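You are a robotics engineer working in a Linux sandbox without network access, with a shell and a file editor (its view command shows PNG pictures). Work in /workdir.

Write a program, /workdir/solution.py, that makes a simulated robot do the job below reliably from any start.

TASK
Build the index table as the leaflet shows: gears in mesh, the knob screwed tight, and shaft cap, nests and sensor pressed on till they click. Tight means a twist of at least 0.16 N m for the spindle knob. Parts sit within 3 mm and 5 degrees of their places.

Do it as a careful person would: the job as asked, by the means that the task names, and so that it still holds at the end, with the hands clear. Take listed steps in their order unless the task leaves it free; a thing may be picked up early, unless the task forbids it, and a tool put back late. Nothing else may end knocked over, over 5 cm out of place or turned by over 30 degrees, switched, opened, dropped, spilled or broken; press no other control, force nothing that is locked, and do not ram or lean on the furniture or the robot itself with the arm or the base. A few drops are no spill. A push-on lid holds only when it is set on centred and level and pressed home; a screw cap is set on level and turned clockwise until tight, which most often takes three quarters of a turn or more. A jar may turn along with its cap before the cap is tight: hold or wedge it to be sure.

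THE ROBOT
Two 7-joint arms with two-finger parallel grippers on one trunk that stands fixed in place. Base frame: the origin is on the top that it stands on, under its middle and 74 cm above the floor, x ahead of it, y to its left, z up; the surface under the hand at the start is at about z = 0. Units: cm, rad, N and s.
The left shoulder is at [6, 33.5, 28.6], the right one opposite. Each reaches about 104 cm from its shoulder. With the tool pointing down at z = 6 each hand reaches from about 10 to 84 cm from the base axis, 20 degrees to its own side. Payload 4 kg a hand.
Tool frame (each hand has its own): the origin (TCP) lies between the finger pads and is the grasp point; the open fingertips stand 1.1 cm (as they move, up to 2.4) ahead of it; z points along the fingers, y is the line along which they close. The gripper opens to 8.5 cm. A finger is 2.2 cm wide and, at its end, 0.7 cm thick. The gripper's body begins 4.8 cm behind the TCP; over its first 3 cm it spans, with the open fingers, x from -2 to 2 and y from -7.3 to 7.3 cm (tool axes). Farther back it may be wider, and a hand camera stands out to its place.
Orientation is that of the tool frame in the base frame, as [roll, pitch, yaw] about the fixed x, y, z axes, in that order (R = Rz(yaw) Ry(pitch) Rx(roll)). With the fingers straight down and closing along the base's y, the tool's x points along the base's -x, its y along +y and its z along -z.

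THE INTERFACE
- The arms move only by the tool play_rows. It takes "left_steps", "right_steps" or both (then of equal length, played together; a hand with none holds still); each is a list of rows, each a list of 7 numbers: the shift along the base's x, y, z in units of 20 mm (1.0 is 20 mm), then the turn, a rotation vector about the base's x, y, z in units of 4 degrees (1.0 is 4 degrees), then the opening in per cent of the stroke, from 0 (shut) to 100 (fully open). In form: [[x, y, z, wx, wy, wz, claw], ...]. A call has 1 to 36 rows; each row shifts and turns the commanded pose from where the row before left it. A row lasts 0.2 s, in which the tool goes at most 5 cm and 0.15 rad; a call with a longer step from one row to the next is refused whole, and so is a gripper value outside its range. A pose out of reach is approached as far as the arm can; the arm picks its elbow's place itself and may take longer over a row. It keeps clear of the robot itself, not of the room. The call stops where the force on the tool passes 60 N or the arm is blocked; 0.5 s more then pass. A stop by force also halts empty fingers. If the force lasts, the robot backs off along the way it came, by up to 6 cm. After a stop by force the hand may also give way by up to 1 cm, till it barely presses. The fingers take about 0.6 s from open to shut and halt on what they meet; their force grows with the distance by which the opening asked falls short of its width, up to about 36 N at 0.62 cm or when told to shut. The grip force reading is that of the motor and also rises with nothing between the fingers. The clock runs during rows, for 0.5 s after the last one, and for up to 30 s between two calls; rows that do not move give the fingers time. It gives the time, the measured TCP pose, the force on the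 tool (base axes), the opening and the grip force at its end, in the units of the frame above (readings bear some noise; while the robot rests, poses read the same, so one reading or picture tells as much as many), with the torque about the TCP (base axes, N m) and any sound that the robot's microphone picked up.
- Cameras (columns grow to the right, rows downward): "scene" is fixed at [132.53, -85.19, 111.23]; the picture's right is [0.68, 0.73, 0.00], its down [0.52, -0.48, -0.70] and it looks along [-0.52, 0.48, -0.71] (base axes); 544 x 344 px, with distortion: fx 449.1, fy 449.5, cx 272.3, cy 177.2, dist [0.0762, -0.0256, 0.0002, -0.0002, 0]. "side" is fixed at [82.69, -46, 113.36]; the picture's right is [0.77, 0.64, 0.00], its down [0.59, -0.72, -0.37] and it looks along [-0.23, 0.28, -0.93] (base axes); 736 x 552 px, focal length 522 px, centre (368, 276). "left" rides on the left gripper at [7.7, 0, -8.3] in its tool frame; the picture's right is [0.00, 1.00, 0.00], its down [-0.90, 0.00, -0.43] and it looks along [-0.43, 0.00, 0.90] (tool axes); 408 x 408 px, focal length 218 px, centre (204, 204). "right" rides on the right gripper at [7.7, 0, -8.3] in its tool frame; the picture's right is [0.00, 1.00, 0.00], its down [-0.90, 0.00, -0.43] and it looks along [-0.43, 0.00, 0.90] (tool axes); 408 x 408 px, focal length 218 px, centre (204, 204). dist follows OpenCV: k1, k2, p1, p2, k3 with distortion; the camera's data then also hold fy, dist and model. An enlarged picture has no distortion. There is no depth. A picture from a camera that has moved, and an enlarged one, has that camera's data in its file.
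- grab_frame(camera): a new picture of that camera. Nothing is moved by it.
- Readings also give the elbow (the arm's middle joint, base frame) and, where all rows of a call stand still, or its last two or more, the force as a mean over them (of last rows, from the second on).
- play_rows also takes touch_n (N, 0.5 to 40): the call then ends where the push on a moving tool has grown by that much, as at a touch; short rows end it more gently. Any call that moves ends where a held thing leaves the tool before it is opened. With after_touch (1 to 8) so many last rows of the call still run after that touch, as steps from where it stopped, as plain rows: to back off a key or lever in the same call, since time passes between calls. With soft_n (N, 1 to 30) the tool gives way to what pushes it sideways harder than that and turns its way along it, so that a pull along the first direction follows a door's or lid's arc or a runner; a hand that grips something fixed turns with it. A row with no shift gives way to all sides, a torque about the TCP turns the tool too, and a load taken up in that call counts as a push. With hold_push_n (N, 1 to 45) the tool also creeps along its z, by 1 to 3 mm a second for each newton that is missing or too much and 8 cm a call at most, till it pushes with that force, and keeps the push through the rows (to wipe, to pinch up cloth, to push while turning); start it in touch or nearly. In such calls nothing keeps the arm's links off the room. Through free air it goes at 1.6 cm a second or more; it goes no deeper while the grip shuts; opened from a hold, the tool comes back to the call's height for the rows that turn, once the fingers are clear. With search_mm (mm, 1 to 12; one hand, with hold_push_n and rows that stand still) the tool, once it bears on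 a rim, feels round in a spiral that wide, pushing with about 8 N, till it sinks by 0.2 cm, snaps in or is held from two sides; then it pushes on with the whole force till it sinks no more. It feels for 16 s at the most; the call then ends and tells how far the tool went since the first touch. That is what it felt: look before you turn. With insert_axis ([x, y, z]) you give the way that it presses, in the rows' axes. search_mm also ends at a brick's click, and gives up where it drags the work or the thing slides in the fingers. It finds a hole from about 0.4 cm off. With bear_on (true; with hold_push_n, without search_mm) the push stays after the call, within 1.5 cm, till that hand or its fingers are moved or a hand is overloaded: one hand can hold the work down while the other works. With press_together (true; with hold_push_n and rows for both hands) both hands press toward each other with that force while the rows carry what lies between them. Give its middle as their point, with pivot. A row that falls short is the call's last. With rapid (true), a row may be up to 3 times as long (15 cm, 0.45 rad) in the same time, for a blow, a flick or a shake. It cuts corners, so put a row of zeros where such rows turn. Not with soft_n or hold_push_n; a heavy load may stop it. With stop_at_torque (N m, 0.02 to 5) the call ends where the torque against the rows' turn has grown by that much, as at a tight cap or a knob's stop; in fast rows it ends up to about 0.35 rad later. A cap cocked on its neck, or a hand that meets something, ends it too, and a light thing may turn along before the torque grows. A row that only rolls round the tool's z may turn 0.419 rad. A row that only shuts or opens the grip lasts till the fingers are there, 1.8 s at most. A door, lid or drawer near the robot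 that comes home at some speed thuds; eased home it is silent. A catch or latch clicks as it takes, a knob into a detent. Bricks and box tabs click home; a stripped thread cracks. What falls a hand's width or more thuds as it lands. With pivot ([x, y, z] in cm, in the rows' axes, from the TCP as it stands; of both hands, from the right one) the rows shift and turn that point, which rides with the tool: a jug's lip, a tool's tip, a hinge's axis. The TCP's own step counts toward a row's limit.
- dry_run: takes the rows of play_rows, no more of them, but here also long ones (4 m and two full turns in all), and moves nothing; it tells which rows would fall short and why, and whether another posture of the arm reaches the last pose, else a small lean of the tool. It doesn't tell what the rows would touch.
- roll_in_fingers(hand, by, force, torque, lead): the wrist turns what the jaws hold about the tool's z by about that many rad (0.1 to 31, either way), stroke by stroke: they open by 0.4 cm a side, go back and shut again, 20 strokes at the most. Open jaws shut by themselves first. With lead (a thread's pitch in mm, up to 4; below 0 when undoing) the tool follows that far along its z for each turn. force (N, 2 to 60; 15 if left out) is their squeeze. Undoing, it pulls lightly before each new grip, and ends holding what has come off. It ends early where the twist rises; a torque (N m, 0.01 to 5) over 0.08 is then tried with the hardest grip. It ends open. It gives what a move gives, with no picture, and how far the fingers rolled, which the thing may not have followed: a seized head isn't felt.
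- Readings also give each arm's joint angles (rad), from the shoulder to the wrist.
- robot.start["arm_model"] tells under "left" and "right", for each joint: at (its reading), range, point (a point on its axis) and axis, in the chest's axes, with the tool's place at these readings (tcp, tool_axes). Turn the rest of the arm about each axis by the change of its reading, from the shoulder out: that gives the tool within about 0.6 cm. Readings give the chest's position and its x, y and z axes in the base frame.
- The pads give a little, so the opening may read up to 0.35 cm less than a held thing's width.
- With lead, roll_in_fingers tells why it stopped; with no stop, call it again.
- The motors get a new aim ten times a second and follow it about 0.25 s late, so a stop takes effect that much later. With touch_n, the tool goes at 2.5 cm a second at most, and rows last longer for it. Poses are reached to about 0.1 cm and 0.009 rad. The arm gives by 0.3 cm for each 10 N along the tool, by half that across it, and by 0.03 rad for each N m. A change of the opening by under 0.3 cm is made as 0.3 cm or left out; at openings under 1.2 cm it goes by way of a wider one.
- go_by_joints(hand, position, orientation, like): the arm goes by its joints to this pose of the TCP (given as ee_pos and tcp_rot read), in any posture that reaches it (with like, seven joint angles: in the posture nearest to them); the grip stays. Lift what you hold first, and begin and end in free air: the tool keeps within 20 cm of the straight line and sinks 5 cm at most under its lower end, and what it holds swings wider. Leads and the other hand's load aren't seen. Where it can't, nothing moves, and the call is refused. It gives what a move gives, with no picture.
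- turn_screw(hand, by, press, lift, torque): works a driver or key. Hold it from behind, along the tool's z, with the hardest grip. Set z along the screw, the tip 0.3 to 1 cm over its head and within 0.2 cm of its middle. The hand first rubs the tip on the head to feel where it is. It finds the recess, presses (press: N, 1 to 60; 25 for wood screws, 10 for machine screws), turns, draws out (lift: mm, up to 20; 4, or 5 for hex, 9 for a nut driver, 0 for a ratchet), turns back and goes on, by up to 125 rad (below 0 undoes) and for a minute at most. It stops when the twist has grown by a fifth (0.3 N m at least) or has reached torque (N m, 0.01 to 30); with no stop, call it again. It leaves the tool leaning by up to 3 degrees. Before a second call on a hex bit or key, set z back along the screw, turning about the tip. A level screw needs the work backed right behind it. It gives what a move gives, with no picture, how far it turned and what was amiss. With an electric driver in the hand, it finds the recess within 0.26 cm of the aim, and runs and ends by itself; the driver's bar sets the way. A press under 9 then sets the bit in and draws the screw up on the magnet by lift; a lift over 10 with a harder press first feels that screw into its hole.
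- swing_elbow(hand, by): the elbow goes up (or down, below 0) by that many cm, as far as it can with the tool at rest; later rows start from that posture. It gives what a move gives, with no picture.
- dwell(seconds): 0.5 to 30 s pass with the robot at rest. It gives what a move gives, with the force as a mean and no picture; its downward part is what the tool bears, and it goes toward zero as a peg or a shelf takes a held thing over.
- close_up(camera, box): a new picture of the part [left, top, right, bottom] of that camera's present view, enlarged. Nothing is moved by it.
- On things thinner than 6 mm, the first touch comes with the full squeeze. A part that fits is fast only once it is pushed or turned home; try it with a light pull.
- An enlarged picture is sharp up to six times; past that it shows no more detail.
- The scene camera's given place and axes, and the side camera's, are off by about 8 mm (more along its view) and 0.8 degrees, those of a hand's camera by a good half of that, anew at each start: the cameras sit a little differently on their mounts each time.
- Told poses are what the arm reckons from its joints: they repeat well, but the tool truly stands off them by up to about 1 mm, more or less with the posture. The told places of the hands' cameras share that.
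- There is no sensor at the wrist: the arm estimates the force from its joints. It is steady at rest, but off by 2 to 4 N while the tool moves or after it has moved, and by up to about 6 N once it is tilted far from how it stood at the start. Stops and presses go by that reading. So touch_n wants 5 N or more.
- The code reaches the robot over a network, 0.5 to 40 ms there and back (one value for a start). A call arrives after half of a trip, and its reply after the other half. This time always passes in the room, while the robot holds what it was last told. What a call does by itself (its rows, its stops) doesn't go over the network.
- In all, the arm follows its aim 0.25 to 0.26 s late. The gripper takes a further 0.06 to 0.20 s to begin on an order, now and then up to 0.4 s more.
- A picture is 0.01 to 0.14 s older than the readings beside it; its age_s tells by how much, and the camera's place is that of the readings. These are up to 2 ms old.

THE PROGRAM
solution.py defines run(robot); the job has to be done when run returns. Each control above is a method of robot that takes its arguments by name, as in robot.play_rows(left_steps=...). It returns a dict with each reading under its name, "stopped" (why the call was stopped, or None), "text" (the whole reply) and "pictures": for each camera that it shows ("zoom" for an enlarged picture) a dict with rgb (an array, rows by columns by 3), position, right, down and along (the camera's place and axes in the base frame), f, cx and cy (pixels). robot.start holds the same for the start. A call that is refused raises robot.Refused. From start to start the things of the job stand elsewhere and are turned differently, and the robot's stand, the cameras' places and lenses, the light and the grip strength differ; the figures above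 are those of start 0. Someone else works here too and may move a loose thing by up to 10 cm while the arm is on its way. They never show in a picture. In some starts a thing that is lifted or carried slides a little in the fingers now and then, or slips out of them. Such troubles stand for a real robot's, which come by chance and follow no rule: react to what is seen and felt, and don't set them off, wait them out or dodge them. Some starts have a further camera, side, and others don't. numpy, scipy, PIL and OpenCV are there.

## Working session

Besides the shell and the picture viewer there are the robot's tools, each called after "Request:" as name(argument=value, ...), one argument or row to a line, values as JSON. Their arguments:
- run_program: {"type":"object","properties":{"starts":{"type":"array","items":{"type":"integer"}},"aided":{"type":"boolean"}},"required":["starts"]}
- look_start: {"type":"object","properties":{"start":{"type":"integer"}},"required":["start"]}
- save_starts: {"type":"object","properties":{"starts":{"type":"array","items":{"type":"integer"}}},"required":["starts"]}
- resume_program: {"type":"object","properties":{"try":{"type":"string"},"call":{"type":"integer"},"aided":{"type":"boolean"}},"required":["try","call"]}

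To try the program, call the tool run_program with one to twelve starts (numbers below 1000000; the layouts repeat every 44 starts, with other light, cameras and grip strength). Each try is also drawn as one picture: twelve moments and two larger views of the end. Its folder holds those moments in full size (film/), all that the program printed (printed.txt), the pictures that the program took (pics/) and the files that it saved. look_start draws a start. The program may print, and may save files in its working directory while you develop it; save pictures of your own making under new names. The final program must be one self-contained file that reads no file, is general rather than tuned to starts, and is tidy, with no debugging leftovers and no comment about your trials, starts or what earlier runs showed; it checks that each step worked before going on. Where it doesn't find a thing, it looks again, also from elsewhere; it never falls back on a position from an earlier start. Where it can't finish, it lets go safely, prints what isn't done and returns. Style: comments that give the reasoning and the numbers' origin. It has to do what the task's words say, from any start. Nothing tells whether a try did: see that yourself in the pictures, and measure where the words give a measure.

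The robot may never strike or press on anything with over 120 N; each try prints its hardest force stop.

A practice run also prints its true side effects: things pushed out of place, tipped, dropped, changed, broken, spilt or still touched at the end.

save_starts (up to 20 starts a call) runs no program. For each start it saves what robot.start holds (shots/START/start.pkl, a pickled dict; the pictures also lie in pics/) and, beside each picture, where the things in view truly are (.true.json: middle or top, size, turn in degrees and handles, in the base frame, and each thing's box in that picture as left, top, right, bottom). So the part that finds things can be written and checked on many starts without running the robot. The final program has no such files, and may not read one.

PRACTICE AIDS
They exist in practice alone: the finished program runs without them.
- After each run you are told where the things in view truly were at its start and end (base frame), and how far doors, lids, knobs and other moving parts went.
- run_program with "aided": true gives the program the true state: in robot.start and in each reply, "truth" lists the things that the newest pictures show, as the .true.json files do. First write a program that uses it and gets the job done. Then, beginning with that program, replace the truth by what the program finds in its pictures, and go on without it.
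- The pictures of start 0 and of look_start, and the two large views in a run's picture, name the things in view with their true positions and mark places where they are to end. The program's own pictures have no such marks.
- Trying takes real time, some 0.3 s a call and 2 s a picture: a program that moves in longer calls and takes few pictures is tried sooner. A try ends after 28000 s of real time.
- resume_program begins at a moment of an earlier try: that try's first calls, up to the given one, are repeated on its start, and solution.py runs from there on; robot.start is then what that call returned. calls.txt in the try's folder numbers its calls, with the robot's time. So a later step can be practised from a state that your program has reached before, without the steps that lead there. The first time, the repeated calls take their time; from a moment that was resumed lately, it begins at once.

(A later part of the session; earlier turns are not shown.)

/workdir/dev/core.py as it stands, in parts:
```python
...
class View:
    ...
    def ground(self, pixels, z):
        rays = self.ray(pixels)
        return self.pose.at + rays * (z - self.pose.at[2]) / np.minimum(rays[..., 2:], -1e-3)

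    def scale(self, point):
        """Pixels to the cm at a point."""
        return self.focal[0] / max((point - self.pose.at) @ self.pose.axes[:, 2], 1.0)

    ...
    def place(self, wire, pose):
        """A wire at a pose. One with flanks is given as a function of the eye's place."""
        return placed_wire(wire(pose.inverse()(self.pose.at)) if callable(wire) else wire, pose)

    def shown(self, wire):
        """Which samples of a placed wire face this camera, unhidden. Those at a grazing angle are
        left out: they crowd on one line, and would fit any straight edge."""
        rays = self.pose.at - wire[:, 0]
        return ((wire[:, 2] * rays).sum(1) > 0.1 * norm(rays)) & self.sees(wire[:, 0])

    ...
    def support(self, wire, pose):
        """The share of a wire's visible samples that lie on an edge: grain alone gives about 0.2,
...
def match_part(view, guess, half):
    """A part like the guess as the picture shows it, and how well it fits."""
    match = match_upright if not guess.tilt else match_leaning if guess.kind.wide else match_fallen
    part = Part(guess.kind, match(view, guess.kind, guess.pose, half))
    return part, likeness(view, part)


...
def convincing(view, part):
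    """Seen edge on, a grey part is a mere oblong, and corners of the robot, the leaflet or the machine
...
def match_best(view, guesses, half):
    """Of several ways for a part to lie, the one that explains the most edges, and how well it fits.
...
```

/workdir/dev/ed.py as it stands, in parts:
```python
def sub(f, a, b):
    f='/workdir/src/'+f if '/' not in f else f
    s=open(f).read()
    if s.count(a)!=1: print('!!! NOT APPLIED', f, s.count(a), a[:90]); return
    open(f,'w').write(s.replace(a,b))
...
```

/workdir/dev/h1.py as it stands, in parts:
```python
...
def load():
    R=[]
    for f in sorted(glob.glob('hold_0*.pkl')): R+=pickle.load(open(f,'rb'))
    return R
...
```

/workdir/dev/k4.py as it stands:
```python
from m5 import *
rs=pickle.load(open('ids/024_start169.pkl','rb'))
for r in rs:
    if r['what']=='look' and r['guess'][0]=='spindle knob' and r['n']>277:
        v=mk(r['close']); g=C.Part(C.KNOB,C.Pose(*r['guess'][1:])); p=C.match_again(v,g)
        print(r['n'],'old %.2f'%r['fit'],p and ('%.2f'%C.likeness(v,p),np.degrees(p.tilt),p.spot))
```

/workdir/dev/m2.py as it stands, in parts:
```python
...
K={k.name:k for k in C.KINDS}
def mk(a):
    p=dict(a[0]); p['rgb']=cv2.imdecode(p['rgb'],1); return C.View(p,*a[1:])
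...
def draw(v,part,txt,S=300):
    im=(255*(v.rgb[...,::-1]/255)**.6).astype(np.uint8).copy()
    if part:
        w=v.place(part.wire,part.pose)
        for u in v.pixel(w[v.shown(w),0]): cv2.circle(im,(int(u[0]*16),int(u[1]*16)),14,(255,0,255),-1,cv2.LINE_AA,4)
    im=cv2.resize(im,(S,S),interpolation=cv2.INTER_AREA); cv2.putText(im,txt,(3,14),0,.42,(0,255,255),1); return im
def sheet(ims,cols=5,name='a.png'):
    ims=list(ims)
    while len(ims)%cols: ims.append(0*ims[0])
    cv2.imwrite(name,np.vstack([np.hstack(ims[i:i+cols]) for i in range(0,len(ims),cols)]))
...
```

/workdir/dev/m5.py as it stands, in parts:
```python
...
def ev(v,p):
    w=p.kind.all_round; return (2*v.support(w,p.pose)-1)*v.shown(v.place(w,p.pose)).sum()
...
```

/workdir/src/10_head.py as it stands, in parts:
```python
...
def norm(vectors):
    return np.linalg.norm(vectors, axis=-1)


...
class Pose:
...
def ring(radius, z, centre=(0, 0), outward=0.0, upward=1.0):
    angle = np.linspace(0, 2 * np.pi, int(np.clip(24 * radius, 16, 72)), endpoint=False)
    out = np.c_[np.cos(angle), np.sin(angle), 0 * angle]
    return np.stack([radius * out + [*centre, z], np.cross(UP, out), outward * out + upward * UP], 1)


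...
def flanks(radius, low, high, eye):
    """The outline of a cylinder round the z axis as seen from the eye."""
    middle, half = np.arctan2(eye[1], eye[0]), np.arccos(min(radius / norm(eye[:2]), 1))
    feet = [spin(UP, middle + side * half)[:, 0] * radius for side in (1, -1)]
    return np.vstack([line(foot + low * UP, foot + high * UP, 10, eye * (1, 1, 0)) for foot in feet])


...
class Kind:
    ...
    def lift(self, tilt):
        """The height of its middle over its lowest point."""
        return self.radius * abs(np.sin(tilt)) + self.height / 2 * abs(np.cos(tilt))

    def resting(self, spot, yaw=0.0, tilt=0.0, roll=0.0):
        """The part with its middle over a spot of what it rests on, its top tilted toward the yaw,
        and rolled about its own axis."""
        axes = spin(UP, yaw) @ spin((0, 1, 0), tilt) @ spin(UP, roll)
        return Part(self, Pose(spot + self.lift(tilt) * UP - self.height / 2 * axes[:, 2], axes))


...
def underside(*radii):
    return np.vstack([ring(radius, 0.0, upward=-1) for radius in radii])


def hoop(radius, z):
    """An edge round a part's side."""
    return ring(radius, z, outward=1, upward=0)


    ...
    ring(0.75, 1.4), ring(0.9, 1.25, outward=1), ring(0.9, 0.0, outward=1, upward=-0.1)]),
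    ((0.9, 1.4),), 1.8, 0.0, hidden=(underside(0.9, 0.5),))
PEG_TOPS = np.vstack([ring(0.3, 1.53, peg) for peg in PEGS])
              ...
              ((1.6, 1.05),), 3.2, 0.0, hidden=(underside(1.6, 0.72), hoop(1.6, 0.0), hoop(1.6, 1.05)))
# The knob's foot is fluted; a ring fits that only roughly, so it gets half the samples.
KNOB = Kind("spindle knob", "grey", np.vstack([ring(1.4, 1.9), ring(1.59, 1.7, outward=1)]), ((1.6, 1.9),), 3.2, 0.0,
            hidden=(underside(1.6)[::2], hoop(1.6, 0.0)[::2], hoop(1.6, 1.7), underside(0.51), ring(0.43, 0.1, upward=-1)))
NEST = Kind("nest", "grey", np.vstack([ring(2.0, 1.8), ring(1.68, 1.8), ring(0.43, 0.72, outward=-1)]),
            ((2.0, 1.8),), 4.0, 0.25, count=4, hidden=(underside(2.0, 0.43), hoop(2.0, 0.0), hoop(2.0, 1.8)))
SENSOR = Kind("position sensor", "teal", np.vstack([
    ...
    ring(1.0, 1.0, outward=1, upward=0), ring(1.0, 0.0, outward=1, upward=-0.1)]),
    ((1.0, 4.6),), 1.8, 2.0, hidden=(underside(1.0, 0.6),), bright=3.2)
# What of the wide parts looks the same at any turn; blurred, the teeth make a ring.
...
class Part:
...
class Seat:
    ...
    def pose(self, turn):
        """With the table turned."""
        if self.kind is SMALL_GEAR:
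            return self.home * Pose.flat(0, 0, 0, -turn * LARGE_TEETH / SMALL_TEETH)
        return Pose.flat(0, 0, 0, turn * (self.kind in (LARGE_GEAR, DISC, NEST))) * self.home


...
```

```bash
cd /workdir/dev; export OMP_NUM_THREADS=1; cat > k5.py <<'E'
from m5 import *
rs=[r for r in pickle.load(open('ids/024_start153.pkl','rb')) if r['what']=='top' and r['radius']>12 and len(r['zooms'])>1]
ims=[]
for r in rs:
    pl=C.Pose(*r['plate']); v=mk(r['zooms'][1]); 
    p,fit=C.match_part(v,C.KNOB.resting(pl((10.09,6.29,3.0)),0,np.pi),0.3)
    print(r['n'],'%.2f'%fit,'scale %.0f'%v.scale(p.middle),[('%.2f'%v.support(w,p.pose),int(v.shown(v.place(w,p.pose)).sum())) for w in (C.KNOB.wire,*C.KNOB.hidden,lambda e:C.flanks(1.6,.2,1.7,e))])
    ims.append(draw(v,p,'%d'%r['n'],408))
sheet(ims[:8],4)
E
python k5.py
```

```text
210 0.64 scale 47 [('0.00', 0), ('0.42', 19), ('0.00', 7), ('1.00', 14), ('0.88', 16), ('0.62', 16), ('0.60', 20)]
217 0.58 scale 33 [('0.00', 0), ('0.63', 19), ('0.00', 4), ('1.00', 8), ('1.00', 16), ('0.12', 16), ('0.35', 20)]
234 0.00 scale 48 [('0.00', 0), ('0.00', 0), ('0.00', 0), ('0.00', 0), ('0.00', 0), ('0.00', 0), ('0.00', 0)]
260 0.60 scale 29 [('0.00', 0), ('0.47', 19), ('0.00', 7), ('0.83', 12), ('0.75', 16), ('0.00', 16), ('1.00', 20)]
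268 0.80 scale 29 [('0.00', 0), ('0.68', 19), ('0.67', 9), ('0.92', 12), ('0.94', 16), ('0.69', 16), ('0.90', 20)]
283 0.72 scale 32 [('0.00', 0), ('0.68', 19), ('0.00', 0), ('0.00', 0), ('1.00', 16), ('0.38', 16), ('0.80', 20)]
290 0.00 scale 29 [('0.00', 0), ('0.00', 0), ('0.00', 0), ('0.00', 0), ('0.00', 0), ('0.00', 0), ('0.00', 0)]
317 0.00 scale 82 [('0.00', 0), ('0.00', 0), ('0.00', 0), ('0.00', 0), ('0.00', 0), ('0.00', 0), ('0.00', 0)]
325 0.75 scale 28 [('0.00', 0), ('0.68', 19), ('0.00', 0), ('0.00', 0), ('1.00', 16), ('0.25', 16), ('1.00', 20)]
```

View /workdir/dev/a.png

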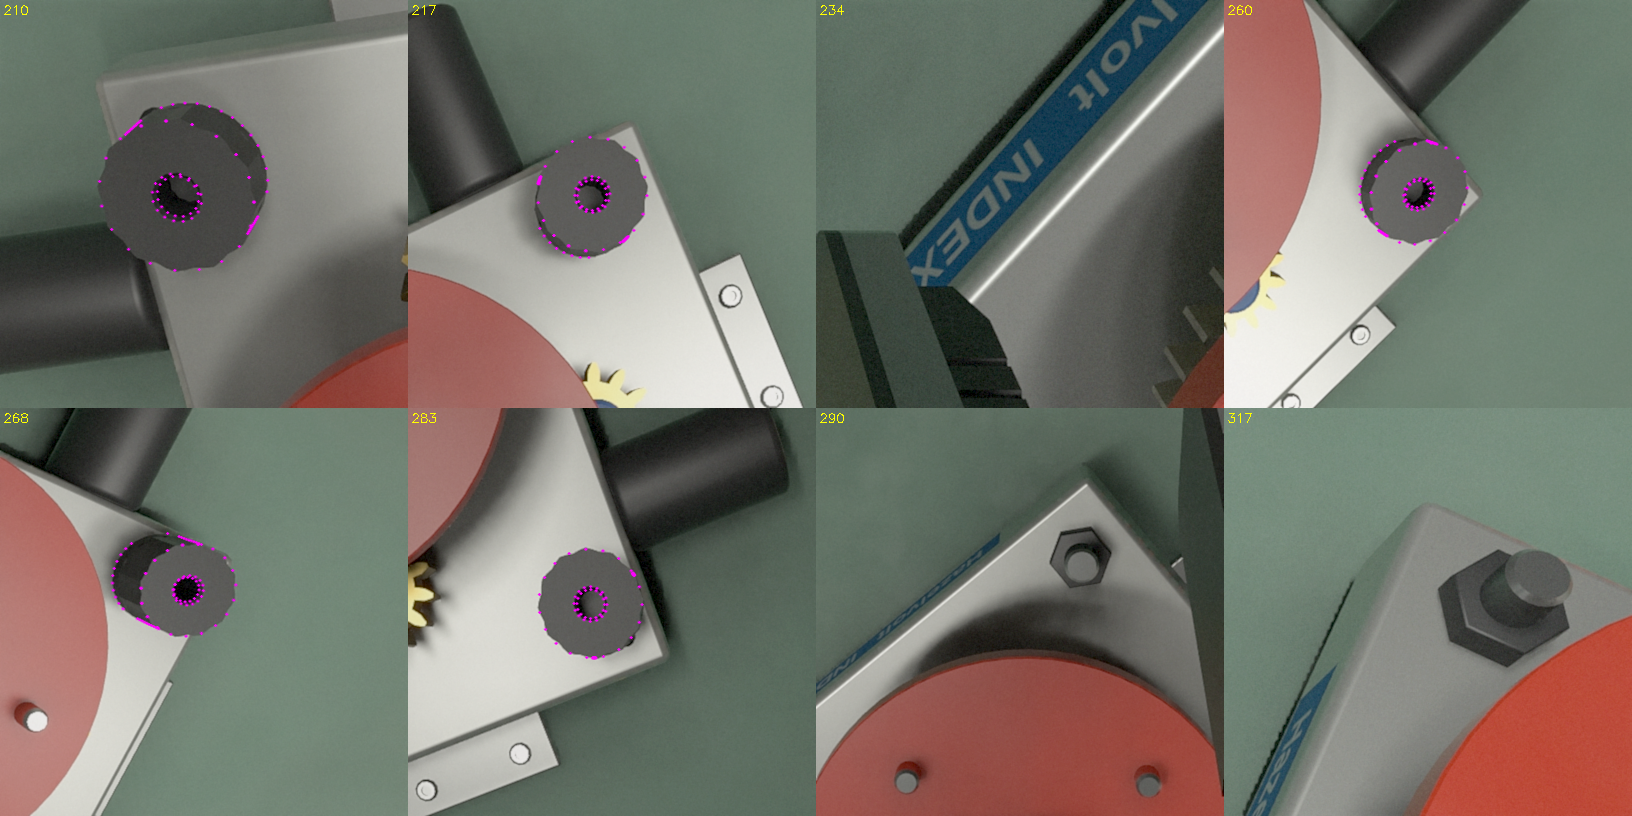

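```bash
cd /workdir; PYTHONPATH=dev python - <<'E'
from ed import *
sub('src/10_head.py','''# The knob's foot is fluted; a ring fits that only roughly, so it gets half the samples.
''','''# The knob's foot is fluted. A ring fits that only roughly, so it counts half, and the bore twice.
''')
sub('src/10_head.py','hoop(1.6, 1.7), underside(0.51), ring(0.43, 0.1, upward=-1)))','hoop(1.6, 1.7), underside(0.51, 0.51)))')
E
dev/build.sh; cd dev; export OMP_NUM_THREADS=1; python k5.py | cut -c1-20; python k4.py; cat > k6.py <<'E'
from m5 import *
for r in pickle.load(open('ids/024_start169.pkl','rb')):
    if r['what']!='id' or r['wanted']!='spindle knob' or r['n']<277 or r['n']>345: continue
    kind=C.KNOB; v=mk(r['close'])
    gs=[kind.resting(ground(r,kind.lift(t_) if t_ else 0.8*kind.body[0][1])*(1,1,0),y,t_) for y,t_ in C.WAYS]
    p,fit=C.match_best(v,gs,1+.3*(kind.radius+kind.height))
    print(r['n'],'fit %.2f ev %.0f tilt %.0f conv %d'%(fit,ev(v,p),np.degrees(p.tilt),C.convincing(v,p)),p.middle,flush=True)
E
timeout 500 python k6.py
```

```text
210 0.70 scale 47 [(
217 0.72 scale 33 [(
234 0.00 scale 48 [(
260 0.88 scale 29 [(
268 0.88 scale 29 [(
283 0.92 scale 32 [(
290 0.00 scale 29 [(
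317 0.00 scale 82 [(
325 0.93 scale 28 [(
318 old 0.00 ('0.78', np.float64(180.0), array([26.84, -5.05,  0.  ]))
351 old 0.00 ('0.72', np.float64(180.0), array([26.81, -5.1 ,  0.  ]))
407 old 0.00 ('0.67', np.float64(180.0), array([26.84, -5.08,  0.  ]))
278 fit 0.71 ev 31 tilt 180 conv 1 [26.75 -4.99  0.95]
283 fit 0.83 ev 47 tilt 180 conv 1 [26.72 -5.02  0.95]
293 fit 0.86 ev 66 tilt 180 conv 1 [26.72 -4.98  0.95]
301 fit 0.73 ev 44 tilt 180 conv 1 [26.68 -5.04  0.95]
307 fit 0.32 ev -33 tilt 44 conv 1 [76.04 -1.35  1.8 ]
308 fit 0.00 ev -80 tilt 0 conv 1 [ 67.76 -10.3    0.95]
309 fit 0.85 ev 67 tilt 180 conv 1 [26.76 -4.94  0.95]
310 fit 0.00 ev -71 tilt 0 conv 1 [69.   -9.1   0.95]
321 fit 0.85 ev 60 tilt 180 conv 1 [26.83 -5.05  0.95]
325 fit 0.92 ev 59 tilt 170 conv 1 [26.82 -4.87  1.22]
335 fit 0.84 ev 57 tilt 180 conv 1 [26.83 -5.03  0.95]
345 fit 0.70 ev 21 tilt 78 conv 0 [ 37.92 -13.47   1.76]
```

```bash
cd /workdir/dev; export OMP_NUM_THREADS=1; cat > k7.py <<'E'
from m5 import *
by=collections.defaultdict(list)
for f in sorted(glob.glob('ids/*.pkl')):
  for r in pickle.load(open(f,'rb')):
    if r['what'] in('look','id') and r['res']:
        p=C.Part(K[r['res'][0]],C.Pose(*r['res'][1:]))
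        if p.tilt>1 and p.kind.hidden:
            v=mk(r['close']); 
            p,fit=C.match_part(v,p,0.2)
            if fit>0.6: by[p.kind.name].append((v,p,fit))
for k,x in by.items():
    print(k,len(x),'fit',np.round(np.percentile([a[2] for a in x],[0,50,100]),2),'upside',sum(a[1].tilt>2.5 for a in x))
    y=[(v,p) for v,p,_ in x if v.shown(v.place(C.underside(0.5),p.pose)).sum()>12 and ((v.pose.at-p.middle)@-p.pose.axes[:,2])/np.linalg.norm(v.pose.at-p.middle)>0.4]
    if y:
        rs=np.arange(0.3,K[k].radius+0.1,0.02); s=np.array([np.mean([v.support(C.underside(r),p.pose) for v,p in y]) for r in rs])
        print('   ',len(y),[(round(r,2),round(a,2)) for i,(r,a) in enumerate(zip(rs,s)) if a>0.4 and a>=s[max(i-2,0):i+3].max()])
E
timeout 560 python k7.py
```

```text
nest 10 fit [0.61 0.82 1.  ] upside 8
    8 [(np.float64(0.52), np.float64(0.59)), (np.float64(2.0), np.float64(1.0))]
shaft cap 5 fit [0.74 0.91 0.97] upside 2
    2 [(np.float64(0.52), np.float64(0.94)), (np.float64(0.9), np.float64(0.98))]
position sensor 11 fit [0.61 0.7  0.85] upside 0
    4 [(np.float64(0.7), np.float64(0.67)), (np.float64(1.0), np.float64(0.83))]
small gear 6 fit [0.73 0.82 0.9 ] upside 3
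    4 [(np.float64(0.44), np.float64(1.0)), (np.float64(1.44), np.float64(0.49))]
spindle knob 3 fit [0.86 0.92 0.92] upside 3
    3 [(np.float64(0.5), np.float64(1.0)), (np.float64(1.6), np.float64(0.85))]
```

```bash
cd /workdir/dev; export OMP_NUM_THREADS=1; cat >> k7.py <<'E'
ims=[]
for k in ('nest','position sensor','shaft cap'):
    y=[(v,p) for v,p,_ in by[k] if v.shown(v.place(C.underside(0.5),p.pose)).sum()>12 and ((v.pose.at-p.middle)@-p.pose.axes[:,2])/np.linalg.norm(v.pose.at-p.middle)>0.4]
    print(k,' '.join('%.2f:%.2f'%(r,np.mean([v.support(C.underside(r),p.pose) for v,p in y])) for r in np.arange(0.4,0.76,0.01)))
    ims+=[draw(v,p,k,408) for v,p in y[:4]]
sheet(ims,4)
E
timeout 560 python k7.py | tail -3
```

```text
nest 0.40:0.26 0.41:0.27 0.42:0.29 0.43:0.33 0.44:0.29 0.45:0.28 0.46:0.30 0.47:0.27 0.48:0.28 0.49:0.38 0.50:0.55 0.51:0.60 0.52:0.59 0.53:0.51 0.54:0.22 0.55:0.09 0.56:0.03 0.57:0.04 0.58:0.05 0.59:0.07 0.60:0.08 0.61:0.09 0.62:0.06 0.63:0.07 0.64:0.06 0.65:0.05 0.66:0.05 0.67:0.05 0.68:0.07 0.69:0.08 0.70:0.08 0.71:0.05 0.72:0.04 0.73:0.07 0.74:0.05 0.75:0.03
position sensor 0.40:0.08 0.41:0.12 0.42:0.13 0.43:0.19 0.44:0.22 0.45:0.25 0.46:0.23 0.47:0.28 0.48:0.27 0.49:0.27 0.50:0.32 0.51:0.35 0.52:0.39 0.53:0.37 0.54:0.38 0.55:0.32 0.56:0.30 0.57:0.33 0.58:0.28 0.59:0.25 0.60:0.27 0.61:0.30 0.62:0.28 0.63:0.28 0.64:0.27 0.65:0.28 0.66:0.36 0.67:0.42 0.68:0.47 0.69:0.52 0.70:0.67 0.71:0.74 0.72:0.63 0.73:0.47 0.74:0.40 0.75:0.26
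shaft cap 0.40:0.28 0.41:0.28 0.42:0.22 0.43:0.19 0.44:0.19 0.45:0.19 0.46:0.19 0.47:0.22 0.48:0.19 0.49:0.16 0.50:0.31 0.51:0.91 0.52:0.94 0.53:0.78 0.54:0.22 0.55:0.00 0.56:0.00 0.57:0.00 0.58:0.00 0.59:0.00 0.60:0.00 0.61:0.00 0.62:0.00 0.63:0.00 0.64:0.00 0.65:0.00 0.66:0.00 0.67:0.00 0.68:0.00 0.69:0.00 0.70:0.00 0.71:0.00 0.72:0.00 0.73:0.00 0.74:0.00 0.75:0.00
```

View /workdir/dev/a.png

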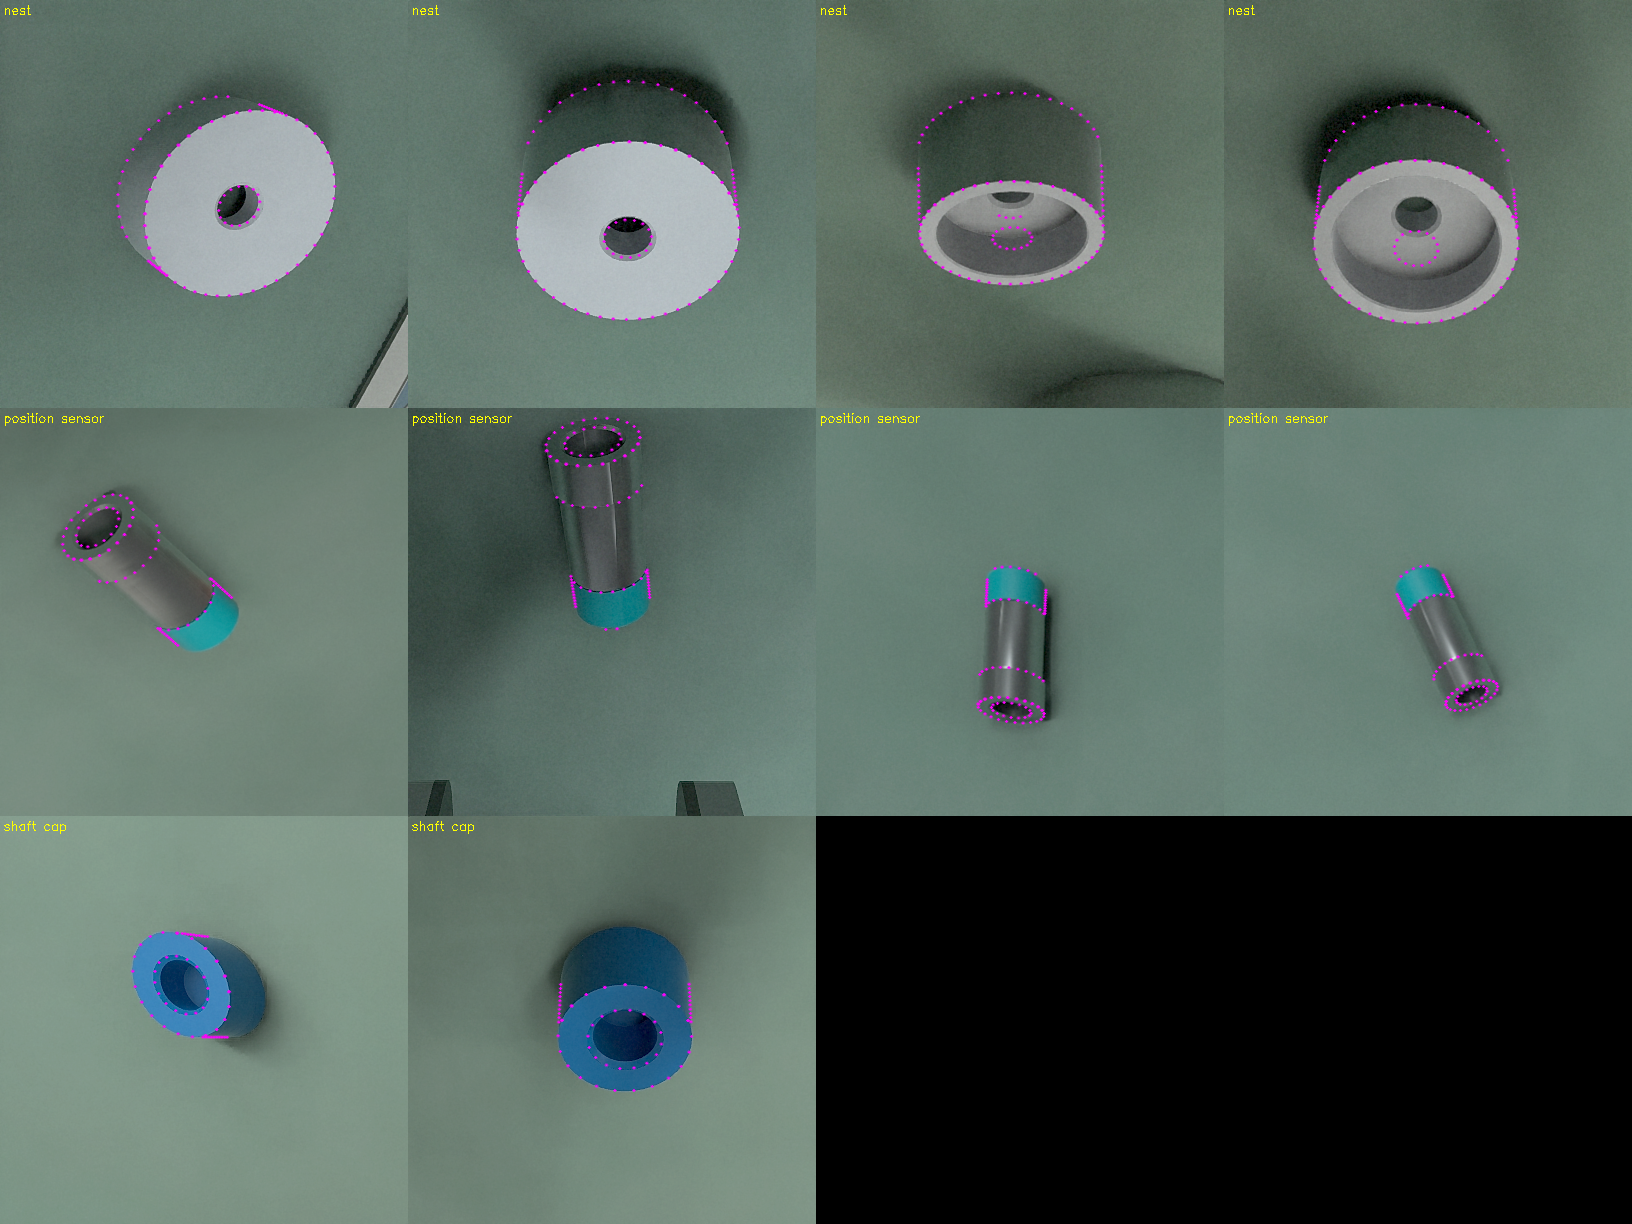

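```bash
cd /workdir; PYTHONPATH=dev python - <<'E'
from ed import *
sub('src/10_head.py','hidden=(underside(0.9, 0.5),))','hidden=(underside(0.9, 0.515), hoop(0.9, 1.25)))')
sub('src/10_head.py','underside(2.0, 0.43)','underside(2.0, 0.515)')
sub('src/10_head.py','hidden=(underside(1.0, 0.6),)','hidden=(underside(1.0, 0.71), hoop(0.9, 4.45))')
E
dev/build.sh dev/wrap.py; python dev/undef.py dev/core.py | tail -3; cd dev; export OMP_NUM_THREADS=1; cat m8.py; timeout 300 python k7.py | head -12
```

```text
unused globals ['run']
unused methods []
long []
from m5 import *
st=collections.defaultdict(list)
for run,n,view,g,old in looks():
    v=view(); p=C.match_again(v,g)
    if g.tilt: print(run,n,g.kind.name,'t%d'%np.degrees(g.tilt),'old %.2f'%old, p and ('%.2f tilt %.0f dyaw %.2f'%(C.likeness(v,p),np.degrees(p.tilt),C.wrap(p.yaw-g.yaw)),p.spot-g.spot))
    else: st[g.kind.name].append((old,v.support(p.wire,p.pose) if p else 0))
for k,x in st.items(): x=np.array(x); print(k,len(x),np.percentile(x[:,0],[0,5,25,50]),np.percentile(x[:,1],[0,5,25,50]),((x[:,0]>.55)&(x[:,1]==0)).sum(),((x[:,0]<=.55)&(x[:,1]>0)).sum())
nest 10 fit [0.61 0.86 0.98] upside 8
    8 [(np.float64(0.52), np.float64(0.58)), (np.float64(2.0), np.float64(1.0))]
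shaft cap 6 fit [0.71 0.93 0.97] upside 2
    2 [(np.float64(0.52), np.float64(0.94)), (np.float64(0.9), np.float64(0.98))]
position sensor 10 fit [0.65 0.76 0.87] upside 0
    4 [(np.float64(0.52), np.float64(0.41)), (np.float64(0.72), np.float64(0.78)), (np.float64(1.0), np.float64(0.8))]
small gear 6 fit [0.73 0.82 0.9 ] upside 3
    4 [(np.float64(0.44), np.float64(1.0)), (np.float64(1.44), np.float64(0.49))]
spindle knob 3 fit [0.86 0.92 0.92] upside 3
    3 [(np.float64(0.5), np.float64(1.0)), (np.float64(1.6), np.float64(0.85))]
nest 0.40:0.25 0.41:0.28 0.42:0.30 0.43:0.31 0.44:0.30 0.45:0.27 0.46:0.28 0.47:0.24 0.48:0.26 0.49:0.39 0.50:0.55 0.51:0.62 0.52:0.58 0.53:0.55 0.54:0.21 0.55:0.05 0.56:0.03 0.57:0.04 0.58:0.07 0.59:0.06 0.60:0.08 0.61:0.09 0.62:0.07 0.63:0.07 0.64:0.06 0.65:0.05 0.66:0.05 0.67:0.05 0.68:0.07 0.69:0.08 0.70:0.09 0.71:0.05 0.72:0.05 0.73:0.07 0.74:0.06 0.75:0.02
position sensor 0.40:0.15 0.41:0.15 0.42:0.18 0.43:0.23 0.44:0.25 0.45:0.28 0.46:0.31 0.47:0.35 0.48:0.36 0.49:0.38 0.50:0.38 0.51:0.39 0.52:0.41 0.53:0.31 0.54:0.28 0.55:0.26 0.56:0.19 0.57:0.19 0.58:0.14 0.59:0.12 0.60:0.17 0.61:0.20 0.62:0.20 0.63:0.25 0.64:0.30 0.65:0.27 0.66:0.36 0.67:0.58 0.68:0.62 0.69:0.72 0.70:0.73 0.71:0.78 0.72:0.78 0.73:0.53 0.74:0.29 0.75:0.15
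```

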